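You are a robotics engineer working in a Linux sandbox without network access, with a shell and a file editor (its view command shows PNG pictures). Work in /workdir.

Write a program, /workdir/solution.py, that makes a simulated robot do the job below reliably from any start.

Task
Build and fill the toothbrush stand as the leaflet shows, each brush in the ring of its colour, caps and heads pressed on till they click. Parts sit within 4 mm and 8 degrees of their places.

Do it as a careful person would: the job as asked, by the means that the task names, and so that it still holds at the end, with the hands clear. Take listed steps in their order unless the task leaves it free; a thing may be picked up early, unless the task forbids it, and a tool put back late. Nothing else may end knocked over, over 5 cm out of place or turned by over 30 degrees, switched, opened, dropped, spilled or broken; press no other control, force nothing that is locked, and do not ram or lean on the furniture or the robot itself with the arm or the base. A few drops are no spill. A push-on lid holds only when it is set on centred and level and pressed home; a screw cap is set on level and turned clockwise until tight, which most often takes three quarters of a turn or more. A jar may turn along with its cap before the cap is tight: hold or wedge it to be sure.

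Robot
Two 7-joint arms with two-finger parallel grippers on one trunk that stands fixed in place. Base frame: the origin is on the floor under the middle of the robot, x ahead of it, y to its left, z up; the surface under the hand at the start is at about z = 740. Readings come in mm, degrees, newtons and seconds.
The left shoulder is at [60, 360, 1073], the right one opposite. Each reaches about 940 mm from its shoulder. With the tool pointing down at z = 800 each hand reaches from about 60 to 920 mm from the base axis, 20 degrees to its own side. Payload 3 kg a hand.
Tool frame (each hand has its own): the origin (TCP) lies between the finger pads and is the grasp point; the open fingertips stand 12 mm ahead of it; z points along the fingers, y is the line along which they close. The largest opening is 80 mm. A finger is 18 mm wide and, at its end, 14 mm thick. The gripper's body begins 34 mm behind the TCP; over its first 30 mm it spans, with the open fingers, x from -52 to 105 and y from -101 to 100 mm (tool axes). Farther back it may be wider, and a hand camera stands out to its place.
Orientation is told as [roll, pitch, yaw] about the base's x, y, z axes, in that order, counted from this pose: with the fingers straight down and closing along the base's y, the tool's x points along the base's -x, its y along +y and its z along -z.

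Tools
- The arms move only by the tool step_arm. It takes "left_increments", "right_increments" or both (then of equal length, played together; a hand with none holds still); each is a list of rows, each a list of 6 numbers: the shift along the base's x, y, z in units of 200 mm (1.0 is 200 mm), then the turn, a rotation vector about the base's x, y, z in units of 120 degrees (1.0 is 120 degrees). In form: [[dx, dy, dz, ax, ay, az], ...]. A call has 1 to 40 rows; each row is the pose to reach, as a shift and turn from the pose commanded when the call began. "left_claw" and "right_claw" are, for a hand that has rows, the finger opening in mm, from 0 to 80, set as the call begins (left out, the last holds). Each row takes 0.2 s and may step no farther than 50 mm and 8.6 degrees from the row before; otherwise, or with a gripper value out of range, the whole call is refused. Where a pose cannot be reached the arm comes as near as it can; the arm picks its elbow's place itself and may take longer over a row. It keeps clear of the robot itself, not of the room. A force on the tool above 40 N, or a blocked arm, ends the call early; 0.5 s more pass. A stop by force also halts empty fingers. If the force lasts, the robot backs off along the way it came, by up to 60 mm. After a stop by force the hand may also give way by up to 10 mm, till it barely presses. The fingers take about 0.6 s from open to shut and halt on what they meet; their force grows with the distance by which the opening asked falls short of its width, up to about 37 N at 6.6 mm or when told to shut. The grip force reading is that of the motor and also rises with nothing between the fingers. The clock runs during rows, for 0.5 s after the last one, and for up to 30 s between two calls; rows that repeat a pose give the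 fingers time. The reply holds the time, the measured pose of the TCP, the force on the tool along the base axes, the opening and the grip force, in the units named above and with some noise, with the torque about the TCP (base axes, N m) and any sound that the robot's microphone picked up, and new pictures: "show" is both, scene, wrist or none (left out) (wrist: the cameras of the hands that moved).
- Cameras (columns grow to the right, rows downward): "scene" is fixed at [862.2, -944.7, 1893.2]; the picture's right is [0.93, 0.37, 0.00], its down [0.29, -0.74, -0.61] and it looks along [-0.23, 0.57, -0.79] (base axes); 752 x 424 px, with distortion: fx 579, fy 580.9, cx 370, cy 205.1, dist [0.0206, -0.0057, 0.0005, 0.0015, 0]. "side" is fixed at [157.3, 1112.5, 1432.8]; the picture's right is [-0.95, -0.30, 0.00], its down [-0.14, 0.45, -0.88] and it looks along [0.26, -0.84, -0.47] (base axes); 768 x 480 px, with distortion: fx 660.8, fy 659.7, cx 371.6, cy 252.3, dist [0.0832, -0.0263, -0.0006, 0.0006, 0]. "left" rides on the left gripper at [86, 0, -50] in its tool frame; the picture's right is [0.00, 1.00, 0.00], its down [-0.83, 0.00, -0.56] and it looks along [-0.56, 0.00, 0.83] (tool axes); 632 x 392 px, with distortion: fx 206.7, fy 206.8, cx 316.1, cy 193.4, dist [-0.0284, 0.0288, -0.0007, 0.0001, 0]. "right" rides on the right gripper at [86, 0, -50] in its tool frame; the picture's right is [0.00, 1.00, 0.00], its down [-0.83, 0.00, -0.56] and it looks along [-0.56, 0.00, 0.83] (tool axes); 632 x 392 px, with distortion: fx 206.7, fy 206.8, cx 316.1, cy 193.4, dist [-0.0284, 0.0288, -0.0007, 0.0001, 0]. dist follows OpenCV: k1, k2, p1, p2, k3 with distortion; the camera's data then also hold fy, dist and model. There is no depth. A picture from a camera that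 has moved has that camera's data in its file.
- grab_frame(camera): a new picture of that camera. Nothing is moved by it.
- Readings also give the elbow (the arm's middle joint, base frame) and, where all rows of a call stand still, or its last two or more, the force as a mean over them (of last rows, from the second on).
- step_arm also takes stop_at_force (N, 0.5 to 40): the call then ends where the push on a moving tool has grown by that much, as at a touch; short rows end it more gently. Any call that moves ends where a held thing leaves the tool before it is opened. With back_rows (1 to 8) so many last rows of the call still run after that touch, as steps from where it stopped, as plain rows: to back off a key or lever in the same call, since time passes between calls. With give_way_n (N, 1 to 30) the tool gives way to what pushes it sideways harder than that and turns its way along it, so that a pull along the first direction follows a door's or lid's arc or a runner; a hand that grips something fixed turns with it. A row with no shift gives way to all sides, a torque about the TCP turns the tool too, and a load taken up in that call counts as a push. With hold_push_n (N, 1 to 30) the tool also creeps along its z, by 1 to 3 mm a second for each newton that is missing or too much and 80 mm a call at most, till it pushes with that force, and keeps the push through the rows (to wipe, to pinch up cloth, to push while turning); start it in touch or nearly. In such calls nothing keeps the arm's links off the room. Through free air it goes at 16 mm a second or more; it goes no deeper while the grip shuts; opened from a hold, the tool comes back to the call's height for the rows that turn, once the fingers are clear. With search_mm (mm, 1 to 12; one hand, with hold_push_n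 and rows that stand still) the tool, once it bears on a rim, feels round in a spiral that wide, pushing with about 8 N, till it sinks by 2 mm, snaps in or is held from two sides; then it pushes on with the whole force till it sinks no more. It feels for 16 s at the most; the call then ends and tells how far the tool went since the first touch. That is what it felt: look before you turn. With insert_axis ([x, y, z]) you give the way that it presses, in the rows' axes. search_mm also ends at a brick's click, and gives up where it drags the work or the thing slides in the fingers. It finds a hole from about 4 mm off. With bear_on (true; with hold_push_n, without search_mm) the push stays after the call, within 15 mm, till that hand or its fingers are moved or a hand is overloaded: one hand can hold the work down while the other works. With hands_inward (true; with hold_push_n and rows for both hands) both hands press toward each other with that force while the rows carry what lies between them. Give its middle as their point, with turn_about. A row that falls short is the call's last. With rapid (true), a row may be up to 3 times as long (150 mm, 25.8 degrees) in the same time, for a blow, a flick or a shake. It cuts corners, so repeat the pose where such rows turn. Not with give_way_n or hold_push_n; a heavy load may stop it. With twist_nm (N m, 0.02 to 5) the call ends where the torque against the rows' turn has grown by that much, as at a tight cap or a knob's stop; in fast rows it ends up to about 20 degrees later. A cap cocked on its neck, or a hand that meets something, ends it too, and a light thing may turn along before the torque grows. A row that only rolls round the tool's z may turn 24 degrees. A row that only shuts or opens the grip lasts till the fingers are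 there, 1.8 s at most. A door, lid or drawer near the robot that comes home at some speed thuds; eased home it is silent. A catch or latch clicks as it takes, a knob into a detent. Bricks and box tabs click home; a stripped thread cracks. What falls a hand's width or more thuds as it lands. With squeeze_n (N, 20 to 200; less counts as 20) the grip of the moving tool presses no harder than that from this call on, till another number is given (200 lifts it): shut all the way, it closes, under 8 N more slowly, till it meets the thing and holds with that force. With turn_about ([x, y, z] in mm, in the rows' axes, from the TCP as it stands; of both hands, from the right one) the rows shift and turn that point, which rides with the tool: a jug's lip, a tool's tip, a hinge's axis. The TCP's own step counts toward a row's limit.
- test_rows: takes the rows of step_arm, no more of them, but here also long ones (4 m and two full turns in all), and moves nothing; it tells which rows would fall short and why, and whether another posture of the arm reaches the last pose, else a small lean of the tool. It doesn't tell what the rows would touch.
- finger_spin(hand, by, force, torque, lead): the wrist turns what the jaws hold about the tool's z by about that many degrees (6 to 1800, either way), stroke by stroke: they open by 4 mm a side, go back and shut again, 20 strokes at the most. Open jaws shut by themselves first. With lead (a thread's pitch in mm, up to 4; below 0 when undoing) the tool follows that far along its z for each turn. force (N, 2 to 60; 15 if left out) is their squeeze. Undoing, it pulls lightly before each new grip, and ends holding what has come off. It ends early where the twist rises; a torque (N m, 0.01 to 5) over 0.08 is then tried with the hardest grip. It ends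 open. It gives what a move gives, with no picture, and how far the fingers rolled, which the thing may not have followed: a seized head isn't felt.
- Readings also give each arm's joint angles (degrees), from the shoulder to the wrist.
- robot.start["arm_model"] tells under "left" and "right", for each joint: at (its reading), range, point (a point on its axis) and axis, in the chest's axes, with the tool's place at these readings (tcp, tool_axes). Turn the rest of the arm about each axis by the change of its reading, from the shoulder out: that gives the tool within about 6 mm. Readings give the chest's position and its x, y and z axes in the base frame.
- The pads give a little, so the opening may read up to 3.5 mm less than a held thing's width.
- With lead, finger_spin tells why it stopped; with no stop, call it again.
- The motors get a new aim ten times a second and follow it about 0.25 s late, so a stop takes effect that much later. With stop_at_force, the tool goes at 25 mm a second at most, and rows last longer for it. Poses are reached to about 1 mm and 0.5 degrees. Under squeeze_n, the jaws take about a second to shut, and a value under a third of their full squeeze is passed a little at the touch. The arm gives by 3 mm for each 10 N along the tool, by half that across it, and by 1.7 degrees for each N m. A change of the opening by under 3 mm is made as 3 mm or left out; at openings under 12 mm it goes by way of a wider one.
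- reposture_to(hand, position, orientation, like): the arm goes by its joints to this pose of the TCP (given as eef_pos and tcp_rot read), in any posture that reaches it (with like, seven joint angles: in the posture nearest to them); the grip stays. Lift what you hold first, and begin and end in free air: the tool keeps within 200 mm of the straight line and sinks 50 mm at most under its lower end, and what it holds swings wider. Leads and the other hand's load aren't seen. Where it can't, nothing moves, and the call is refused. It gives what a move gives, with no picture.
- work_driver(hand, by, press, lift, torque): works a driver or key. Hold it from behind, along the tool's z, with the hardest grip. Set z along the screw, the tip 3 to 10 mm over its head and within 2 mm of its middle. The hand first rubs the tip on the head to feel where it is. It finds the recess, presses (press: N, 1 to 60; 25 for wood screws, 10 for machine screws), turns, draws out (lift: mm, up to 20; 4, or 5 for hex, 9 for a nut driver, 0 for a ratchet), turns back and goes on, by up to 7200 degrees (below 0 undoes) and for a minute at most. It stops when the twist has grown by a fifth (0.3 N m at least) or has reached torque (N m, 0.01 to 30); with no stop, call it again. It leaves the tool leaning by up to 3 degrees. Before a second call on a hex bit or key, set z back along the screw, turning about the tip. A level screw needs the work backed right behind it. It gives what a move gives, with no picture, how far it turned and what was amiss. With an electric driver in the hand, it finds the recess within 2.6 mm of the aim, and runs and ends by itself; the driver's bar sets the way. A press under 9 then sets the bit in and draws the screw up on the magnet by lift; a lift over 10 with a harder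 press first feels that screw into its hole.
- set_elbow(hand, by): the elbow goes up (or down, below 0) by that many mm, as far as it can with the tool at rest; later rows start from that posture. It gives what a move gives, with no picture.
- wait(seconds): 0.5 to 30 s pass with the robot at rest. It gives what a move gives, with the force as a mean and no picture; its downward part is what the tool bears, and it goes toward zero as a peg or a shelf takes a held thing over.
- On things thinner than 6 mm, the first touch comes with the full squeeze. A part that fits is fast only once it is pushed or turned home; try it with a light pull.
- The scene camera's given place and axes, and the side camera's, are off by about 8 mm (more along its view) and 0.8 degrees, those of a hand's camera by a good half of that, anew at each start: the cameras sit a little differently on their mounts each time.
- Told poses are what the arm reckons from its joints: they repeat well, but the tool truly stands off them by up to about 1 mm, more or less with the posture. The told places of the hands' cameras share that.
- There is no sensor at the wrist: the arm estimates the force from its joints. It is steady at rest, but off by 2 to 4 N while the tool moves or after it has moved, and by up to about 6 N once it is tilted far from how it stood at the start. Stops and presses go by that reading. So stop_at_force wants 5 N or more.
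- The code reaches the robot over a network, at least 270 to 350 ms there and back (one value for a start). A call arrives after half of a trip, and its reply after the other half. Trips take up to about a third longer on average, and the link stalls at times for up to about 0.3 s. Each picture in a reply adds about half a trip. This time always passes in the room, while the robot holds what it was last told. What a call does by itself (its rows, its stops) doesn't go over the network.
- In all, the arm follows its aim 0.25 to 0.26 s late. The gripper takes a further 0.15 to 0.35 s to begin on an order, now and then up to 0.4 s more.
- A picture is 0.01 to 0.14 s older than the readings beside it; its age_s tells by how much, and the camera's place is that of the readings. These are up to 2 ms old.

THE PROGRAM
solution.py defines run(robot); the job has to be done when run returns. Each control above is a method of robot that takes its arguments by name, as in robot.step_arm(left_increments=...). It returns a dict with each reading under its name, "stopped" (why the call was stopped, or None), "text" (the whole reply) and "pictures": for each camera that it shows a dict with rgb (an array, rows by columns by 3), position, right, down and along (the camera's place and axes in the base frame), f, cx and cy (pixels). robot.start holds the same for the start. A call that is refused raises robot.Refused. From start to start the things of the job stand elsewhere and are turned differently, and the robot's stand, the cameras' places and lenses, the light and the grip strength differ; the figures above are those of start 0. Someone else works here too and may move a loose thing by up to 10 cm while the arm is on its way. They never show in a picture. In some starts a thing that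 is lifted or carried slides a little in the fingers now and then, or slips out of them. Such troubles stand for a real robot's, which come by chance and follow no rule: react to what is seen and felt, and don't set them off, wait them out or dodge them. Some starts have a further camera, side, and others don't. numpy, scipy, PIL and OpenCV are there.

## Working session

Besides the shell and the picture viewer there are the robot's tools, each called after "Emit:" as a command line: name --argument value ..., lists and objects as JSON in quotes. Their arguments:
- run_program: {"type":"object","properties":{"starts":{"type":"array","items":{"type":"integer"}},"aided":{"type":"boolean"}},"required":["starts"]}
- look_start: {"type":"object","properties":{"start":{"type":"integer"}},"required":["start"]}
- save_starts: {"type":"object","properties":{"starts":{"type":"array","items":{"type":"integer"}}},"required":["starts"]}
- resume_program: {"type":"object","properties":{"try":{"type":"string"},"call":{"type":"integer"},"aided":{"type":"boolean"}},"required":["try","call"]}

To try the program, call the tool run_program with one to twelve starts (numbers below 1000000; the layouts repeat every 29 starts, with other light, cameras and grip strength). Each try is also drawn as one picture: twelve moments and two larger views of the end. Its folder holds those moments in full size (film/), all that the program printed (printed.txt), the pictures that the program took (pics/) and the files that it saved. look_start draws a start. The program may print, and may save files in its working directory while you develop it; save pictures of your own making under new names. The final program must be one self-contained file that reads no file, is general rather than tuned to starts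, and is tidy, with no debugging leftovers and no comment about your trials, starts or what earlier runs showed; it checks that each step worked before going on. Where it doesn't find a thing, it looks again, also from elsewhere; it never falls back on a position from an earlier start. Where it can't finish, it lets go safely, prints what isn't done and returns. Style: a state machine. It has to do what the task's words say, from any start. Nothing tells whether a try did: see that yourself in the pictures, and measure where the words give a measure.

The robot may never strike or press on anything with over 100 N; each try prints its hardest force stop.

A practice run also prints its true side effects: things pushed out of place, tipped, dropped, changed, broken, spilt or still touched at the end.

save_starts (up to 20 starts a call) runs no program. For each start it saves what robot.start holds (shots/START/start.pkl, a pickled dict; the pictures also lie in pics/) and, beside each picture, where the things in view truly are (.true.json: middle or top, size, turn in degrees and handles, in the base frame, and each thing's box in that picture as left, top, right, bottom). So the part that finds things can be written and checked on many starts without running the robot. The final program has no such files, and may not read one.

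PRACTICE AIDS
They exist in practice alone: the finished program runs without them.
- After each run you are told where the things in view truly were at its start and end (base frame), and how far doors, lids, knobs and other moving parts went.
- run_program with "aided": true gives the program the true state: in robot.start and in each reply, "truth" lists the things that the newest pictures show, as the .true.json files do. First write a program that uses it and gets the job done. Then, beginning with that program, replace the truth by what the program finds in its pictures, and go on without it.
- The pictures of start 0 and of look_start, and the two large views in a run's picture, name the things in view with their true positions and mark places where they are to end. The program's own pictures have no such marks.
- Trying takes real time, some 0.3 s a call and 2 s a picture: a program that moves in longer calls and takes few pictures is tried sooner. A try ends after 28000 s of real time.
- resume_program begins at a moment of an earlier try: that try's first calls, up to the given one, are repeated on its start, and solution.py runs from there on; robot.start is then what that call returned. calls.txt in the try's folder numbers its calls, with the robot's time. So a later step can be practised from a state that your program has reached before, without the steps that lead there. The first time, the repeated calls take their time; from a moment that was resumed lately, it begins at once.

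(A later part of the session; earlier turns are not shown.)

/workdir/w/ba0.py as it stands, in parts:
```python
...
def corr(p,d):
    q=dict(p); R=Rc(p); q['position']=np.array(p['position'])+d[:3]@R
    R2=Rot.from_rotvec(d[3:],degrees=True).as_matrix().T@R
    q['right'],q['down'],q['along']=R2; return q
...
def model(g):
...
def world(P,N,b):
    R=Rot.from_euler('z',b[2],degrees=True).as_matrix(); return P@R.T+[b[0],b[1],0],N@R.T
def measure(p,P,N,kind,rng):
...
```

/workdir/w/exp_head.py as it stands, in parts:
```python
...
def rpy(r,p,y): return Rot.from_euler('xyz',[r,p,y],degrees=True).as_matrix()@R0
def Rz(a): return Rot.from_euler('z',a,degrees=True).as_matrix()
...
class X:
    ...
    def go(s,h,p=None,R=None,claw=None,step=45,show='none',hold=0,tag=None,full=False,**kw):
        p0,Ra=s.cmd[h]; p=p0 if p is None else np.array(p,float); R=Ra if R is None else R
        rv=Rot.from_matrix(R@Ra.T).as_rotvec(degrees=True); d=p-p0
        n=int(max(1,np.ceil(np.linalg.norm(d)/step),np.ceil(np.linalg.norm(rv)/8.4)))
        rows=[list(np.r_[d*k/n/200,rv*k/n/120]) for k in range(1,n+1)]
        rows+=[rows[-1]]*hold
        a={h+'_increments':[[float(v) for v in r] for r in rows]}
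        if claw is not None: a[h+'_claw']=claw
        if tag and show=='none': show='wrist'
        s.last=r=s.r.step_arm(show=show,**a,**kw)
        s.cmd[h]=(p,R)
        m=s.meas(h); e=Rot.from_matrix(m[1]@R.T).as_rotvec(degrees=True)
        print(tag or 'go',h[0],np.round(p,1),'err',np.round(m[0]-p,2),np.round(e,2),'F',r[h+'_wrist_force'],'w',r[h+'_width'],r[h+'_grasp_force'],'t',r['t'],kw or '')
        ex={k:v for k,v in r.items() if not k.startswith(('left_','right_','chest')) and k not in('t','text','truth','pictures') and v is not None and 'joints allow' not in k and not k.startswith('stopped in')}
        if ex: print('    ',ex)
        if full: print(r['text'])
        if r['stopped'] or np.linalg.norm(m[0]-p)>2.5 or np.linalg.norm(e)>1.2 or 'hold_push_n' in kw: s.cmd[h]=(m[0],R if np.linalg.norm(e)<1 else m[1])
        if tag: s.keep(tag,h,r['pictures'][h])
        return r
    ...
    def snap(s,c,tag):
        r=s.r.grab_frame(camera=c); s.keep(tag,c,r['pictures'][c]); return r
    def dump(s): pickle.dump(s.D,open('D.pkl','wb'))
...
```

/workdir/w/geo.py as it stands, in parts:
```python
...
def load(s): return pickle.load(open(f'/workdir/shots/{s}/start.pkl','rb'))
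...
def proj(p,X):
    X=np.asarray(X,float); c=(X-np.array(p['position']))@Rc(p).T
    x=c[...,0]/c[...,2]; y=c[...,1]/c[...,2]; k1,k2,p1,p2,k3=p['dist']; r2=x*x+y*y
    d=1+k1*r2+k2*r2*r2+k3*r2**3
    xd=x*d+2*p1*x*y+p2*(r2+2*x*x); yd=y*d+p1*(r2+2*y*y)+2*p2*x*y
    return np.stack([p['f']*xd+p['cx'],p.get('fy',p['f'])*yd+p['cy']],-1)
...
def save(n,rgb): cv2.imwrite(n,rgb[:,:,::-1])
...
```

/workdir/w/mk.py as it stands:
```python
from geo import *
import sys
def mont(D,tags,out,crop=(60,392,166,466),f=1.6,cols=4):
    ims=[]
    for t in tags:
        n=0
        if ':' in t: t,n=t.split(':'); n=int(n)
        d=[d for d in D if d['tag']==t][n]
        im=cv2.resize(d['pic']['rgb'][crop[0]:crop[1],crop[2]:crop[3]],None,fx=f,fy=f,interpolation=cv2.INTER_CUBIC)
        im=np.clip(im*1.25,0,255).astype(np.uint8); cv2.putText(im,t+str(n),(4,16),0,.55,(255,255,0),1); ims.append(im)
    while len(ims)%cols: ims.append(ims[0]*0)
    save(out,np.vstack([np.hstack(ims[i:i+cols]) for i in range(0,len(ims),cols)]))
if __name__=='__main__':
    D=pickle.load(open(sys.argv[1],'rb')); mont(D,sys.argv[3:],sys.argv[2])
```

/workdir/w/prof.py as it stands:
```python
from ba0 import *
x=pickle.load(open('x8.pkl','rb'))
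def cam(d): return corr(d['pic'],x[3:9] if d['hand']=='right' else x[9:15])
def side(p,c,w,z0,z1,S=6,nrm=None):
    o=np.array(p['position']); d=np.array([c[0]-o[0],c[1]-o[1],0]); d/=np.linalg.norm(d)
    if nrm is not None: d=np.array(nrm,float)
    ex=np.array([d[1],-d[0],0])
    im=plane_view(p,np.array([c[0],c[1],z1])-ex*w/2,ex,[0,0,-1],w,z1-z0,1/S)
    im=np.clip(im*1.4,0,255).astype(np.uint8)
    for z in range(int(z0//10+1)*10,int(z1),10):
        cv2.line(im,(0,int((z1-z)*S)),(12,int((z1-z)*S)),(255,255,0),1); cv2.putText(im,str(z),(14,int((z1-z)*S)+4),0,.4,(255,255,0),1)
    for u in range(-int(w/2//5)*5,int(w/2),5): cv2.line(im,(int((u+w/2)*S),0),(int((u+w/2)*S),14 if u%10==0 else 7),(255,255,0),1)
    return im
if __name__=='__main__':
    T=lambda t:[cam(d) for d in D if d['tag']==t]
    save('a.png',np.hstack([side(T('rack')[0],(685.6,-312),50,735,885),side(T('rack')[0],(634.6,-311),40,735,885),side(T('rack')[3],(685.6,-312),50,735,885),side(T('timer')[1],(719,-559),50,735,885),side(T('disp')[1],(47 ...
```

Emit:
run_program --starts '[8]' --aided true

```text
start 8: the program ran to its end; ended at 199 s after 90 calls; force stops 1, the hardest at 53 N; side effects: none; picture: runs/007_start8/film.png
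truly, at the start (base frame, mm): bamboo base middle [627.0, -29.0, 753.0], turned -79.0 degrees; side board middle [639.0, 238.0, 784.0], turned -90.0 degrees; rinsing cup middle [620.0, 341.0, 775.0], turned 160.0 degrees; side board middle [639.0, 178.0, 784.0], turned -90.0 degrees; rinsing cup middle [504.0, 389.0, 775.0], turned 153.0 degrees; brush shelf middle [738.0, 311.0, 762.0], turned -88.0 degrees; pink brush handle middle [685.0, -362.0, 810.0], turned -91.0 degrees; green brush handle middle [686.0, -262.0, 810.0], turned -91.0 degrees; blue brush handle middle [685.0, -412.0, 810.0], turned -91.0 degrees; orange brush handle middle [686.0, -312.0, 810.0], turned -91.0 degrees; toothpaste dispenser middle [472.0, -92.0, 789.0], turned -21.0 degrees; sand timer middle [719.0, -559.0, 774.0], turned -91.0 degrees; pin cap middle [500.0, 238.0, 747.0], turned 22.0 degrees; pin cap middle [449.0, 247.0, 747.0], turned 84.0 degrees; pink brush head middle [635.0, -311.0, 778.0], turned -91.0 degrees; green brush head middle [634.0, -411.0, 778.0], turned -91.0 degrees
truly, at the end (base frame, mm): bamboo base middle [670.0, -27.0, 753.0], turned -93.0 degrees; side board middle [639.0, 238.0, 784.0], turned -90.0 degrees; rinsing cup middle [620.0, 341.0, 775.0], turned 160.0 degrees; side board middle [639.0, 178.0, 784.0], turned -90.0 degrees; rinsing cup middle [504.0, 389.0, 775.0], turned 153.0 degrees; brush shelf middle [738.0, 311.0, 762.0], turned -88.0 degrees; pink brush handle middle [594.0, -696.0, 804.0], turned -110.0 degrees; green brush handle middle [686.0, -262.0, 810.0], turned -91.0 degrees; blue brush handle middle [685.0, -412.0, 810.0], turned -91.0 degrees; orange brush handle middle [686.0, -312.0, 810.0], turned -91.0 degrees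; toothpaste dispenser middle [472.0, -92.0, 789.0], turned -21.0 degrees; sand timer middle [719.0, -559.0, 774.0], turned -91.0 degrees; pin cap middle [500.0, 238.0, 747.0], turned 22.0 degrees; pin cap middle [449.0, 247.0, 747.0], turned 84.0 degrees; pink brush head middle [635.0, -311.0, 778.0], turned -91.0 degrees; green brush head middle [634.0, -411.0, 778.0], turned -91.0 degrees
 80.0 0.1 t 161.2 
     {'stops so far': '1, the hardest at 53 N'}
base l [685.8 -18.9 923.3] err [-0.09 -0.35 -0.38] [-0.02  0.1  -0.1 ] F [-0.7, -1.0, -0.1] w 80.0 0.1 t 164.1 
     {'stops so far': '1, the hardest at 53 N'}
go l [500. 240. 950.] err [ 0.  -0.8 -0.2] [-0.1 -0.2  0.1] F [-0.4, -1.0, -0.3] w 80.0 0.1 t 169.3 
     {'stops so far': '1, the hardest at 53 N'}
fing l [500. 240. 950.] err [-0.1 -0.8 -0.1] [-0.1 -0.2 -0.1] F [-0.6, -0.7, -0.3] w 80.0 0.0 t 171.3 
     {'stops so far': '1, the hardest at 53 N'}
fing l [500. 240. 950.] err [-0.1 -0.8 -0.1] [-0.1 -0.2 -0.1] F [-0.5, -0.7, -0.5] w 60.0 0.1 t 173.9 
     {'stops so far': '1, the hardest at 53 N'}
fing l [500. 240. 950.] err [-0.1 -0.8 -0.1] [-0.1 -0.2 -0.1] F [-0.6, -0.6, -0.3] w 40.0 0.1 t 176.5 
     {'stops so far': '1, the hardest at 53 N'}
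fing l [500. 240. 950.] err [-0.1 -0.8 -0.1] [-0.1 -0.2 -0.1] F [-0.7, -0.7, -0.4] w 20.0 0.1 t 179.1 
     {'stops so far': '1, the hardest at 53 N'}
fing l [500. 240. 950.] err [-0.1 -0.8 -0.1] [-0.1 -0.2 -0.1] F [-0.5, -0.6, -0.3] w 0.0 31.7 t 181.5 
     {'stops so far': '1, the hardest at 53 N'}
go l [573.5  58.2 900. ] err [-0.69 -0.8  -0.8 ] [ 0.49  0.09 -0.07] F [-0.1, 0.4, -0.2] w 69.5 0.0 t 183.6 
     {'stops so far': '1, the hardest at 53 N'}
go l [573.5  58.2 771.5] err [-0.09 -0.2  -0.4 ] [ 0.12 -0.08  0.03] F [-0.5, 0.5, -1.0] w 69.5 0.1 t 185.2 
     {'stops so far': '1, the hardest at 53 N'}
go l [573.5  58.2 771.5] err [-0.09 -0.2  -0.2 ] [ 0.14 -0.18 -0.07] F [0.1, 0.8, -0.8] w 46.5 40.7 t 187.4 
     {'stops so far': '1, the hardest at 53 N'}
go l [593.1  62.  771.5] err [-1.82 -1.   -1.1 ] [ 0.1   0.02 -0.67] F [-4.6, 0.7, -0.6] w 46.8 40.7 t 189.5 {'stop_at_force': 15}
     {'stops so far': '1, the hardest at 53 N'}
   TRUE [('bamboo base', [639.0, -29.0, 753.0], -82.0, 0, [740.0, 767.0])]
go l [642.2  71.5 771.5] err [-1.01 -0.42 -1.3 ] [ 0.02 -0.1  -0.07] F [-3.4, 0.9, -0.7] w 45.5 36.9 t 193.4 {'stop_at_force': 15}
     {'stops so far': '1, the hardest at 53 N'}
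   TRUE [('bamboo base', [669.0, -27.0, 753.0], -93.0, 0, [740.0, 767.0])]
go l [642.2  71.5 771.5] err [-0.31 -0.12 -0.2 ] [ 0.14 -0.18  0.13] F [-1.0, -0.7, -0.9] w 70.5 0.0 t 196.1 
     {'stops so far': '1, the hardest at 53 N'}
go l [642.2  71.5 971.5] err [-0.31  0.08 -0.4 ] [ 0.12 -0.08  0.13] F [-1.2, 1.0, -1.3] w 70.5 0.0 t 197.9 
     {'stops so far': '1, the hardest at 53 N'}
   TRUE [('bamboo base', [670.0, -27.0, 753.0], -93.0, 0, [740.0, 767.0])]
```

```bash
cd /workdir; grep -v "{'stops so far': '1, the hardest at 53 N'}" runs/007_start8/printed.txt | cut -c1-230 | sed -n 8,75p; sed -i "s/and 'joints allow' not in k/and 'joints allow' not in k and k!='stops so far'/" w/exp_head.py; cd w; python3 -c "
from mk import *
D=pickle.load(open('../runs/007_start8/D.pkl','rb'))
mont(D,['low:0','low:1','low:2','hand:0','hand:1','hand:2'],'a.png',crop=(0,392,0,632),f=1.0,cols=3)"
```

```text
go r [ 480. -420.  950.] err [-0.7 -0.7  0.1] [ 0.2 -0.2 -0.3] F [0.7, 0.6, 0.0] w 80.0 0.0 t 23.4 
fing r [ 480. -420.  950.] err [-0.4 -0.4  0.3] [ 0.  -0.2  0. ] F [0.7, -0.6, 0.4] w 80.0 0.0 t 25.5 
fing r [ 480. -420.  950.] err [-0.4 -0.4  0.3] [ 0.  -0.2  0. ] F [0.7, -0.4, 0.5] w 60.0 0.1 t 28.1 
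fing r [ 480. -420.  950.] err [-0.4 -0.4  0.3] [ 0.  -0.2  0. ] F [0.8, -0.4, 0.5] w 40.0 0.0 t 30.7 
fing r [ 480. -420.  950.] err [-0.4 -0.3  0.3] [ 0.  -0.2  0. ] F [0.7, -0.4, 0.4] w 20.0 0.0 t 33.3 
fing r [ 480. -420.  950.] err [-0.4 -0.3  0.3] [ 0.  -0.2  0. ] F [0.7, -0.3, 0.6] w 0.0 32.1 t 35.9 
go r [ 480. -420.  950.] err [-0.4 -0.4  0.3] [ 0.  -0.2  0. ] F [0.8, -0.4, 0.4] w 0.0 31.9 t 37.1 
go r [ 480.5 -420.   950. ] err [-0.9 -0.4  0.3] [ 0.  -0.2  0. ] F [0.8, -0.4, 0.4] w 0.0 31.8 t 38.1 
go r [ 481. -420.  950.] err [-0.5  0.2  0.5] [ 0.  -0.2  0. ] F [0.6, -1.2, 0.7] w 0.0 31.4 t 39.1 
go r [ 481.  -419.5  950. ] err [-0.6 -0.4  0.4] [ 0.  -0.2  0. ] F [0.5, -1.4, 0.7] w 0.0 32.4 t 40.2 
go r [ 481. -419.  950.] err [-0.6 -0.9  0.4] [ 0.  -0.2  0. ] F [0.4, -1.2, 0.8] w 0.0 31.7 t 41.2 
go r [ 480. -419.  950.] err [-0.3  0.1  0.1] [ 0.  -0.2  0. ] F [-1.1, -0.2, 1.1] w 0.0 32.2 t 42.3 
go r [ 480. -420.  950.] err [-0.5 -0.4  0.3] [ 0.1 -0.2  0. ] F [0.0, -0.3, 0.6] w 0.0 32.2 t 43.3 
go r [ 480. -420.  949.] err [-0.5 -0.3  0.3] [ 0.  -0.2  0. ] F [1.2, -1.4, 2.5] w 0.0 31.4 t 44.3 
go r [ 480. -420.  940.] err [-0.5 -0.2  0.3] [ 0.  -0.1  0. ] F [-0.6, 0.0, 2.8] w 0.0 31.8 t 45.4 
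go r [ 480. -420.  930.] err [0.  0.  0.4] [ 0.1 -0.1  0. ] F [-1.4, -0.7, 3.0] w 0.0 31.3 t 46.4 
[480.0, -419.9, 930.5] [0.0, -0.2, 0.0]
[480.0, -419.9, 930.5] [0.0, -0.2, 0.0]
[480.0, -419.9, 930.5] [0.0, -0.2, 0.0]
go r [ 685.2 -361.8 1000. ] err [-0.49  0.01 -0.2 ] [-0.1  0.1  0.1] F [-0.4, -1.9, 0.2] w 35.0 0.0 t 53.9 
go r [ 685.2 -361.8  844. ] err [-0.59 -0.29  0.2 ] [0. 0. 0.] F [0.8, -0.3, 0.1] w 35.0 0.0 t 55.7 
go r [ 685.2 -361.8  844. ] err [-0.49 -0.09 -0.2 ] [-0.1  0.   0.1] F [0.3, -0.6, 1.0] w 25.0 41.1 t 57.9 
held r [ 685.2 -361.8 1000. ] err [-0.79 -0.19  0.1 ] [ 0.   0.1 -0. ] F [-0.3, -1.7, -0.4] w 25.0 41.1 t 59.6 
go r [ 600. -680. 1000.] err [-0.6 -0.6 -0.6] [ 0.13  0.06 -0.3 ] F [0.8, -1.1, -0.8] w 25.0 40.8 t 62.2 
go r [ 600. -680.  846.] err [ 0.  -0.6  1.4] [-0.03 -0.09 -0.2 ] F [-0.9, -1.1, 0.5] w 25.0 41.9 t 63.8 
go r [ 600. -680.  835.] err [-0.6 -0.2  2.6] [ 0.   0.  -0.2] F [-2.3, -0.5, 2.1] w 25.0 40.7 t 65.7 {'stop_at_force': 5}
     {'stopped': "stopped in row 4 (right hand): the force on the tool changed by as much as was asked; the commanded pose now lies on the row's line, as far along as the tool got"}
go r [ 599.4 -680.2  837.6] err [0.  0.  0.1] [ 0.   0.  -0.2] F [-2.1, -0.3, 1.9] w 80.0 0.0 t 68.2 
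go r [ 600. -680. 1000.] err [-0.1 -0.3 -0.2] [ 0.   0.  -0.2] F [1.1, -2.1, 0.4] w 80.0 0.1 t 69.8 
go r [ 633.6 -411.2 1000. ] err [0.21 0.38 0.1 ] [-0.  -0.1 -0.1] F [-0.2, -0.3, -0.4] w 34.5 0.0 t 72.1 
go r [ 633.6 -411.2  780. ] err [ 9.61 -2.02 46.6 ] [-0.04 -3.1  -0.2 ] F [0.1, -1.6, 4.0] w 34.5 0.0 t 74.1 
     {'stopped': 'stopped in row 6 (right hand): the force on the tool passed its limit at 53 N (the readings are from after the stop); the commanded pose is now the measured one', 'stops so far': '1, the hardest at 53 N'}
go r [ 643.2 -413.2  826.6] err [0.1 0.2 0.4] [ 0.21  0.5  -0.09] F [-0.1, -2.6, 5.2] w 0.0 31.9 t 76.3 
held r [ 633.6 -411.2 1000. ] err [-0.79  0.68 -1.5 ] [ 0.21  0.8  -0.09] F [0.0, -2.5, 1.2] w 0.0 31.9 t 78.0 
go r [ 580. -610. 1000.] err [ 0.   1.9 -0.2] [0.17 0.47 0.2 ] F [0.9, -2.9, 1.2] w 0.0 31.7 t 80.8 
go r [ 580. -610.  782.] err [-0.3  0.7 -0.3] [0.17 0.47 0.2 ] F [-0.4, -0.9, 1.0] w 0.0 31.5 t 83.4 
go r [ 580. -610.  771.] err [-0.1  0.4 -0.7] [0.17 0.47 0.2 ] F [1.3, -1.4, 0.4] w 0.0 32.1 t 85.0 {'stop_at_force': 5}
go r [ 580. -610.  771.] err [-0.2  0.4 -0.6] [0.17 0.47 0.2 ] F [1.4, -1.6, 0.7] w 79.8 0.0 t 87.4 
go r [ 580. -610. 1000.] err [-0.6  0.3 -0.1] [0.17 0.47 0.1 ] F [1.3, -2.3, 0.5] w 79.8 0.1 t 89.5 
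go r [ 634.2 -361.2 1000. ] err [-0.4   0.79 -0.7 ] [-0.29  0.9   0.1 ] F [-0.5, -2.4, 0.9] w 35.0 0.0 t 91.5 
go r [ 634.2 -361.2  780. ] err [-1.    0.49 -0.4 ] [-0.09  0.8   0.  ] F [2.5, -2.0, 1.1] w 35.0 0.0 t 93.5 
go r [ 634.2 -361.2  780. ] err [-1.1   0.49 -0.3 ] [-0.09  0.8   0.  ] F [2.7, -2.0, 1.2] w 10.5 41.0 t 95.8 
held r [ 634.2 -361.2 1000. ] err [-0.8   0.59 -0.7 ] [-0.09  0.9   0.  ] F [0.7, -0.9, -0.2] w 10.2 40.6 t 97.6 
go r [ 590. -640. 1000.] err [-0.3  1.  -0.7] [-0.72  0.37 -0.2 ] F [0.0, -0.9, 2.4] w 10.2 41.1 t 100.4 
go r [ 590. -640.  782.] err [-0.3  0.4 -0.3] [-0.75  0.27  0.2 ] F [-0.4, -1.4, 1.9] w 10.2 41.2 t 102.2 
go r [ 590. -640.  771.] err [-0.2  0.3  2.3] [-0.72  0.37  0.2 ] F [-0.6, -1.9, 2.8] w 10.2 40.7 t 104.2 {'stop_at_force': 5}
     {'stopped': "stopped in row 4 (right hand): the force on the tool changed by as much as was asked; the commanded pose now lies on the row's line, as far along as the tool got", 'stops so far': '1, the hardest at 53 N'}
go r [ 589.8 -639.7  773.3] err [0.1 0.  0. ] [-0.72  0.37  0.2 ] F [-0.6, -1.9, 2.9] w 79.5 0.1 t 106.9 
go r [ 590. -640. 1000.] err [ 0.2  1.1 -0.9] [-0.72  0.37  0.2 ] F [0.0, -3.3, 3.1] w 79.5 0.1 t 109.7 
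   TRUE [('brush shelf', [738.0, 311.0, 762.0], -88.0, 0, [757.0, 767.0]), ('pink brush handle', [594.0, -696.0, 804.0], -110.0, 0, [740.0, 868.0]), ('green brush handle', [686.0, -262.0, 810.0], -91.0, 0, [746.0, 874.0]), ('blue 
go r [ 450. -570.  950.] err [-0.2  0.5 -0.6] [0.17 0.47 0.1 ] F [1.0, -0.1, 1.1] w 79.5 0.1 t 114.0 
low r [ 537.  -607.5  838.9] err [-0.33  0.14 -0.58] [ 0.21  0.56 -0.1 ] F [0.5, -1.4, 1.3] w 79.5 0.1 t 116.6 
low r [ 529.1 -654.2  866.3] err [-0.51 -0.1   0.01] [ 0.18  0.68 -0.08] F [0.4, -1.8, 2.5] w 79.5 0.1 t 118.2 
low r [ 533.6 -655.8  832.7] err [ 0.12  0.63 -0.57] [ 0.34  0.3  -0.09] F [-0.2, -1.2, 0.8] w 79.5 0.1 t 119.8 
go r [ 450. -570. 1000.] err [-0.5  0.6 -0.8] [ 0.1  0.5 -0. ] F [0.0, 0.1, 4.4] w 79.5 0.0 t 122.7 
go r [ 620. -200. 1000.] err [ 0.2  1.1 -1. ] [-0.2  0.8 -0.1] F [-1.2, -1.9, 0.5] w 79.5 0.1 t 125.5 
hand l [ 600.    40.3 1092.9] err [ 0.2  -1.22 -0.73] [-0.1  -0.06 -0.12] F [-0.6, -1.9, 0.9] w 80.0 0.0 t 129.2 
go r [ 620. -200. 1000.] err [-0.1  0.6 -0.6] [-0.8  0.1 -0.1] F [-0.9, -2.1, 1.4] w 79.5 0.1 t 132.6 
go r [ 620. -200. 1000.] err [ 0.  -0.2 -0.5] [ 0.5 -0.  -0.1] F [0.4, -3.5, 0.9] w 79.5 0.0 t 138.5 
go r [ 620. -200. 1000.] err [ 0.1  0.3 -0.6] [0.1 0.7 0.1] F [-0.7, 0.2, 1.3] w 79.5 0.0 t 142.0 
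go r [ 400. -500. 1050.] err [-0.4  0.6 -0.4] [ 0.3  0.6 -0.1] F [0.3, -1.3, 3.2] w 79.5 0.1 t 144.6 
go l [ 550.  150. 1050.] err [ 0.2 -0.4 -0.3] [-0.1 -0.   0.1] F [0.0, -0.5, 0.2] w 80.0 0.0 t 148.8 
base l [567.5 -29.2 923.3] err [-0.4  -0.9  -0.28] [-0.1 -0.   0.1] F [-0.4, 0.0, -0.1] w 80.0 0.0 t 151.0 
base l [642.2 -29.2 875.5] err [-0.01  0.3  -0.62] [ 0.09  0.1  -0.03] F [0.3, 0.6, 0.1] w 80.0 0.1 t 152.8 
base l [614.5 -41.8 903.7] err [-0.24 -0.54 -0.34] [ 0.14 -0.14 -0.  ] F [1.1, 0.0, 0.0] w 80.0 0.1 t 155.2 
base l [614.5 -16.6 903.7] err [ 0.26 -0.56 -0.54] [ 0.07  0.07 -0.2 ] F [-0.5, 0.0, -0.3] w 80.0 0.1 t 158.6 
base l [636.5  24.  915. ] err [-0.18 -0.38  0.5 ] [-0.3   0.05  0.1 ] F [-0.6, -0.6, -0.8] w 80.0 0.1 t 161.2 
base l [685.8 -18.9 923.3] err [-0.09 -0.35 -0.38] [-0.02  0.1  -0.1 ] F [-0.7, -1.0, -0.1] w 80.0 0.1 t 164.1 
```

View /workdir/w/a.png

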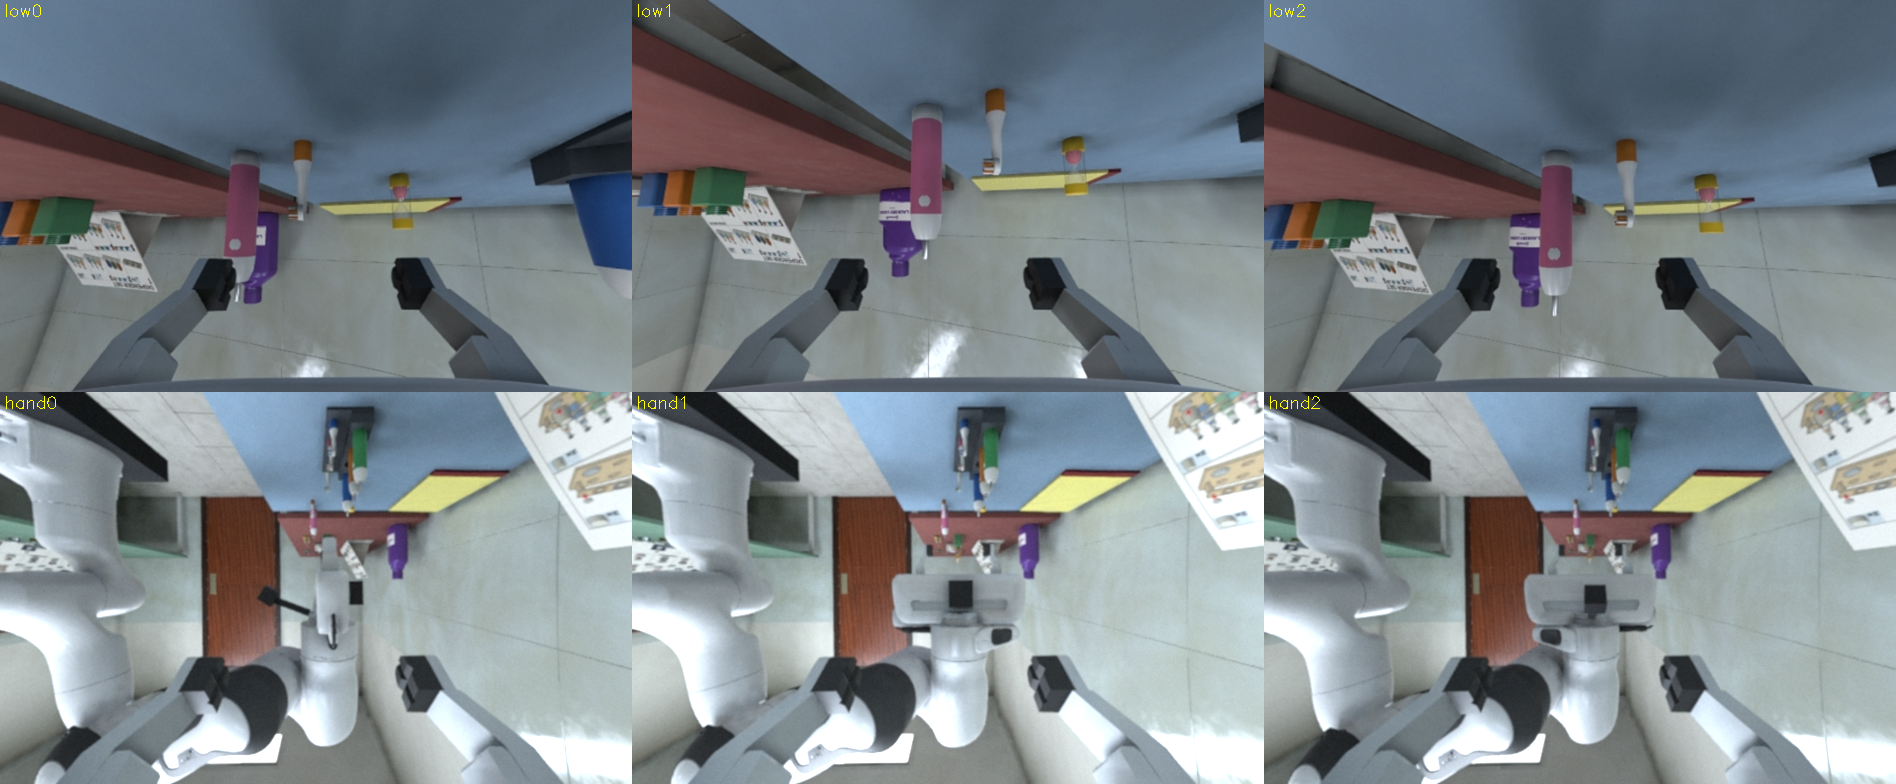

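```bash
cd /workdir/w; cat > ba1.py <<'E'
from ba0 import *
def calib(V,b0):
    g=np.array([758,26,78,40,13.5,122,40,5.9,22.8,-28,-36,16,28,12.45,96,-36,23,764.3,140.2,72.2])
    P0,N0,kind=model(g); m=kind<2; P0,N0,kind=P0[m],N0[m],kind[m]
    x=np.r_[b0,np.zeros(6),np.zeros(3*len(V))]
    def cam(x,j):
        q=corr(V[j]['pic'],x[3:9]); q['position']=q['position']+x[9+3*j:12+3*j]; return q
    for it,rng in enumerate([8,8,6,4,3,2,2]):
        P,N=world(P0,N0,x); M=[measure(cam(x,j),P,N,kind,rng) for j in range(len(V))]
        def res(x):
            P,N=world(P0,N0,x)
            r=np.concatenate([((proj(cam(x,j),P[ok])-u[ok])*n[ok]).sum(1) for j,(ok,u,n) in enumerate(M)])
            return np.r_[r,x[9:]*(10 if it<4 else 1)]
        s=least_squares(res,x,loss='soft_l1',f_scale=.3,max_nfev=12); x=s.x
    print(np.median(abs(s.fun)),np.round(x[:9],2),np.round(x[9:],1)); return x
if __name__=='__main__':
    C={}
    for run in('005','007'):
      DD=pickle.load(open(f'../runs/{run}_start8/D.pkl','rb'))
      for h in('left','right'): C[h]=calib([d for d in DD if d['tag']=='base' and d['hand']==h],[627,-29,-79])[3:9]
    pickle.dump(C,open('c8.pkl','wb'))
E
python3 ba1.py; cat > p3.py <<'E'
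from prof import side
from ba0 import *
C=pickle.load(open('c8.pkl','rb')); D=pickle.load(open('../runs/007_start8/D.pkl','rb'))
T=lambda t:[corr(d['pic'],C[d['hand']]) for d in D if d['tag']==t]
L=T('low'); H=T('hand')
save('a.png',np.hstack([side(L[2],(594,-696),40,735,875,S=7),side(L[1],(594,-696),40,735,875,S=7),side(L[0],(589.8,-639.7),40,735,875,S=7),side(L[2],(589.8,-639.7),40,735,875,S=7),side(L[0],(719,-559),40,735,875,S=7)]))
save('b.png',np.hstack([side(h,(620,-200),300,975,1330,S=2,nrm=(0,-1,0)) for h in H]))
E
python3 p3.py
```

```text
0.12236561804395951 [627.54 -29.41 -78.99   1.53   0.43   4.8   -0.08   0.13   0.4 ] [ 0.2 -0.  -0.  -0.1  0.   0.1 -0.2 -0.1  0.4 -0.1 -0.   0.  -0.   0.  -0.  -0.1 -0.1 -0.1 -0.   0.  -0.  -0.   0.   0.2  0.2  0.1 -0.2  0.2  0.1  0. ]
0.08973808040773366 [626.8  -28.97 -79.04   1.17   1.61  -2.35  -0.08   0.47   0.17] [ 0.2 -0.1  0.1  0.   0.1 -0.1 -0.1  0.2 -0.  -0.1 -0.1 -0.2  0.1  0.3 -0.4 -0.1 -0.1  0.2 -0.  -0.3  0.3  0.1  0.  -0.1 -0.1  0.3 -0.1 -0.1 -0.1  0.1  0.2 -0.1  0.1]
0.11875822118495243 [627.49 -29.34 -78.96   1.41   0.27   4.8   -0.09   0.16   0.37] [ 0.2  0.  -0.2 -0.2  0.   0.  -0.1 -0.1  0.4  0.2  0.  -0.1  0.1 -0.1 -0.1 -0.1  0.2  0.2]
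0.0888414972244472 [626.82 -29.   -78.82   0.8    1.59  -2.37  -0.1    0.55  -0.03] [ 0.1  0.1 -0.2  0.   0.1 -0.1 -0.   0.1 -0.  -0.  -0.2  0.2  0.2 -0.3  0.1 -0.4  0.1  0.1]
```

View /workdir/w/a.png

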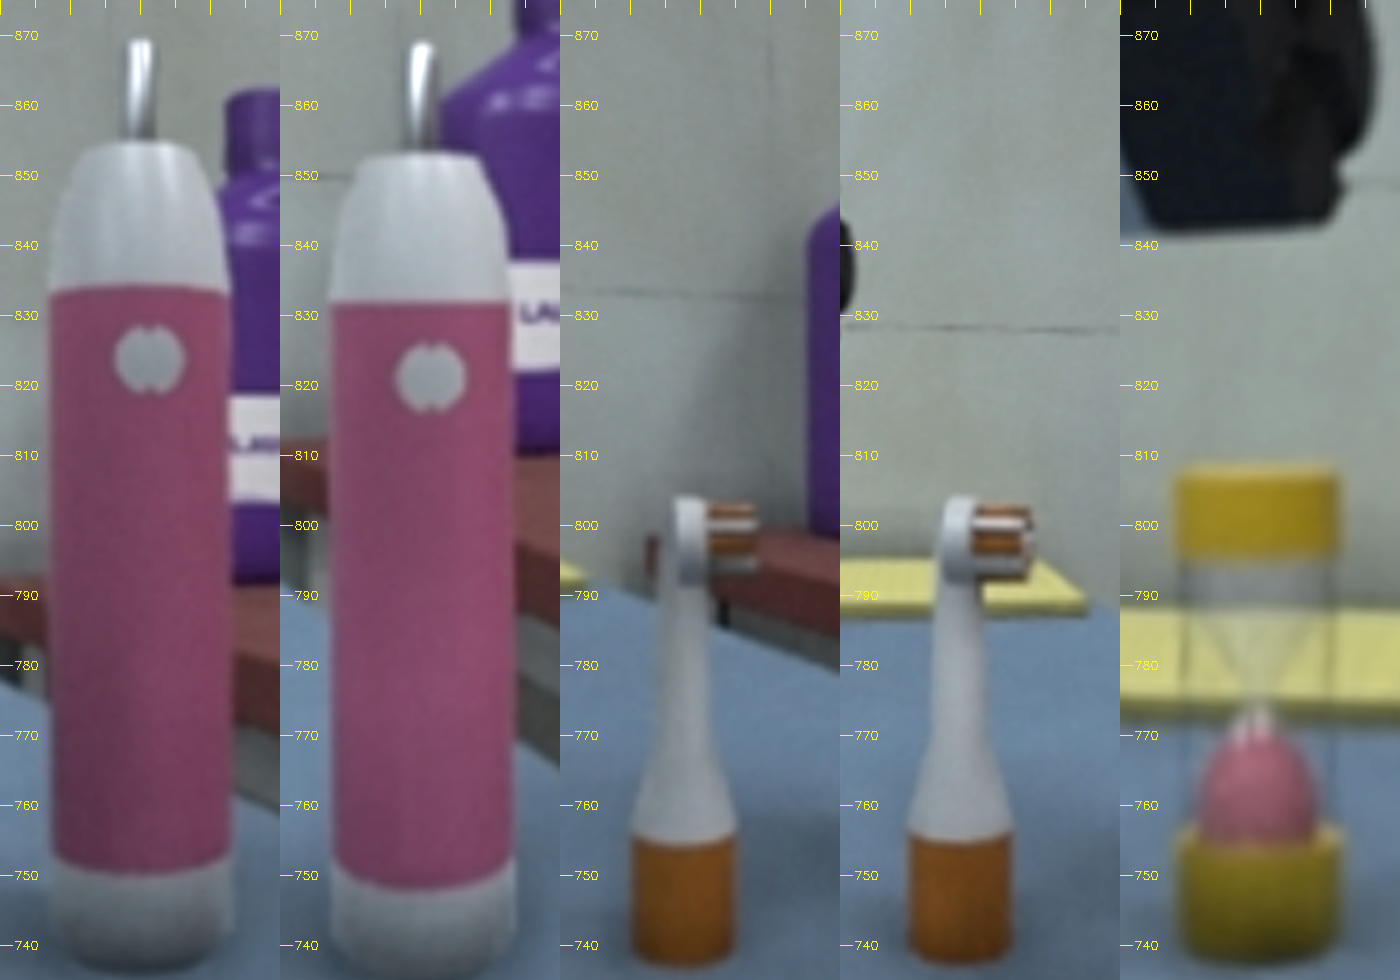

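View /workdir/w/b.png

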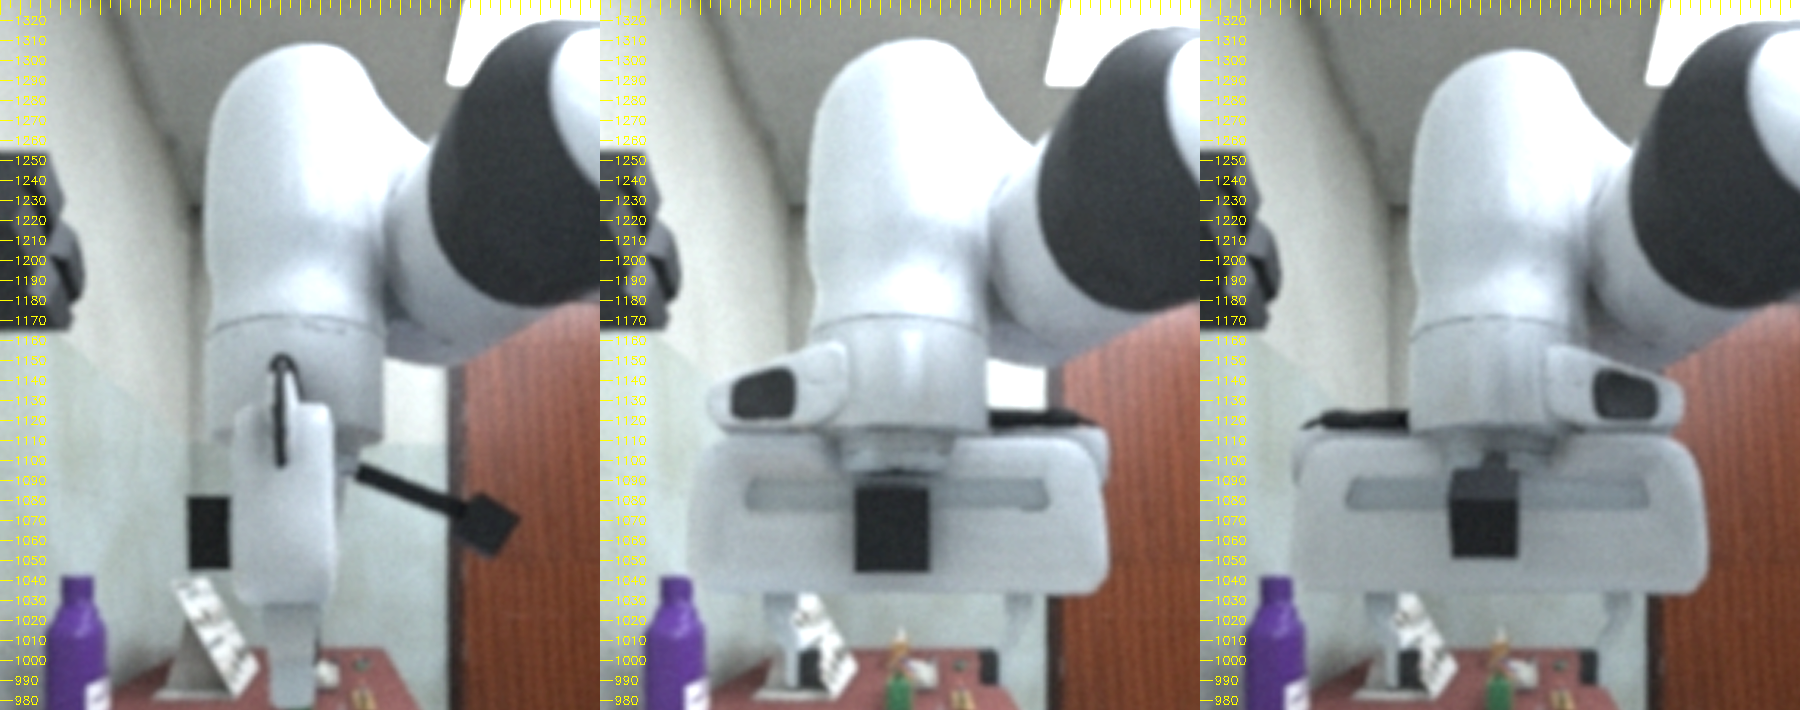

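```bash
cd /workdir; cat w/exp_head.py > solution.py; cat >> solution.py <<'E'
def run(robot):
    x=X(robot)
    try: job(x,robot)
    finally: x.dump()
G={'side board':(794,35),'rinsing cup':(802,70),'pin cap':(755,40),'toothpaste dispenser':(828,50),'sand timer':(802,45),'handle':(844,40),'brush shelf':(768,70)}
def job(x,robot):
    r=robot.test_rows(left_increments=[[0,0,-0.5,0,0,0],[3,0,-0.5,0,0,0],[0,0,0,0,0,1.4]]); print('TEST',r)
    # survey pictures
    for h,s in(('left',1),('right',-1)):
        for p,yaw,pitch in(([480,s*130,1060],0,15),([520,s*420,1060],0,15),([640,s*330,1080],0,10)):
            x.go(h,p,Rz(yaw)@rpy(0,pitch,0),hold=1,tag='survey'); x.D[-1]['truth']=x.last['truth']
        x.go(h,[400,s*520,1050],rpy(0,0,0))
    T=robot.start['truth']; print('T0',[(t['name'],t['centre']) for t in T])
    def now(t,r):
        c=[q for q in r['truth'] if q['name']==t['name']]
        return min(c,key=lambda q:np.linalg.norm(np.array(q['centre'][:2])-t['centre'][:2])) if c else None
    for t in sorted(T,key=lambda t:-t['centre'][1]):
        k='handle' if 'handle' in t['name'] else t['name']
        if k not in G: continue
        z,w=G[k]; c=np.array(t['centre']); h='left' if c[1]>0 else 'right'; s=1 if h=='left' else -1
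        if np.hypot(c[0]-60,c[1]-360*s)>770 or c[0]>760: continue
        if h=='right' and x.cmd['left'][0][1]<500: x.go('left',[400,520,1050],rpy(0,0,0))
        yaw=t['yaw']+90 if k in('side board','handle') else (t['yaw'] if k=='brush shelf' else 0)
        if abs(yaw)>150: continue
        R=rpy(0,0,yaw)
        r=x.go(h,[c[0],c[1],980],R,claw=w,tag='pre'); q=now(t,r)
        if q is None: continue
        if np.linalg.norm(np.array(q['centre'])-c)>3:
            print('EVENT moved before',t['name'],c,q); c=np.array(q['centre']); t=q
            if k in('side board','handle','brush shelf'): continue
            x.go(h,[c[0],c[1],980])
        x.go(h,[c[0],c[1],z+50]); r=x.go(h,[c[0],c[1],z],stop_at_force=10,tag='at'); q=now(t,r)
        if r['stopped'] or q is None or np.linalg.norm(np.array(q['centre'])-c)>3:
            print('EVENT at',t['name'],c,q,r['stopped']); x.go(h,[c[0],c[1],980]); continue
        x.go(h,claw=0,hold=4)
        lost=False
        for p in([c[0],c[1],1000],[c[0]*.5+250,s*60,1000],[c[0],c[1],1000],[c[0],c[1],z+25]):
            r=x.go(h,p,hold=1)
            if r['stopped'] or r[h+'_width']<3: lost=True; break
        if lost:
            print('EVENT lost',t['name'],r['text']); robot.wait(seconds=2); r=x.snap('scene','lost'); x.snap(h,'lost'); print('   ->',[q for q in r['truth'] if q['name']==t['name']])
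            p=x.cmd[h][0]; x.go(h,[p[0],p[1],1000],claw=80); continue
        r=x.snap(h,'back'); q=now(t,r); d=np.array(q['centre'])-c-[0,0,25]
        if np.linalg.norm(d)>2.4 or q['tilt']>1: print('EVENT slid',t['name'],d,q)
        x.go(h,[c[0],c[1],z-2],step=4,stop_at_force=6); x.go(h,claw=w,hold=3); x.go(h,[c[0],c[1],980])
E
```

```text
(no output)
```

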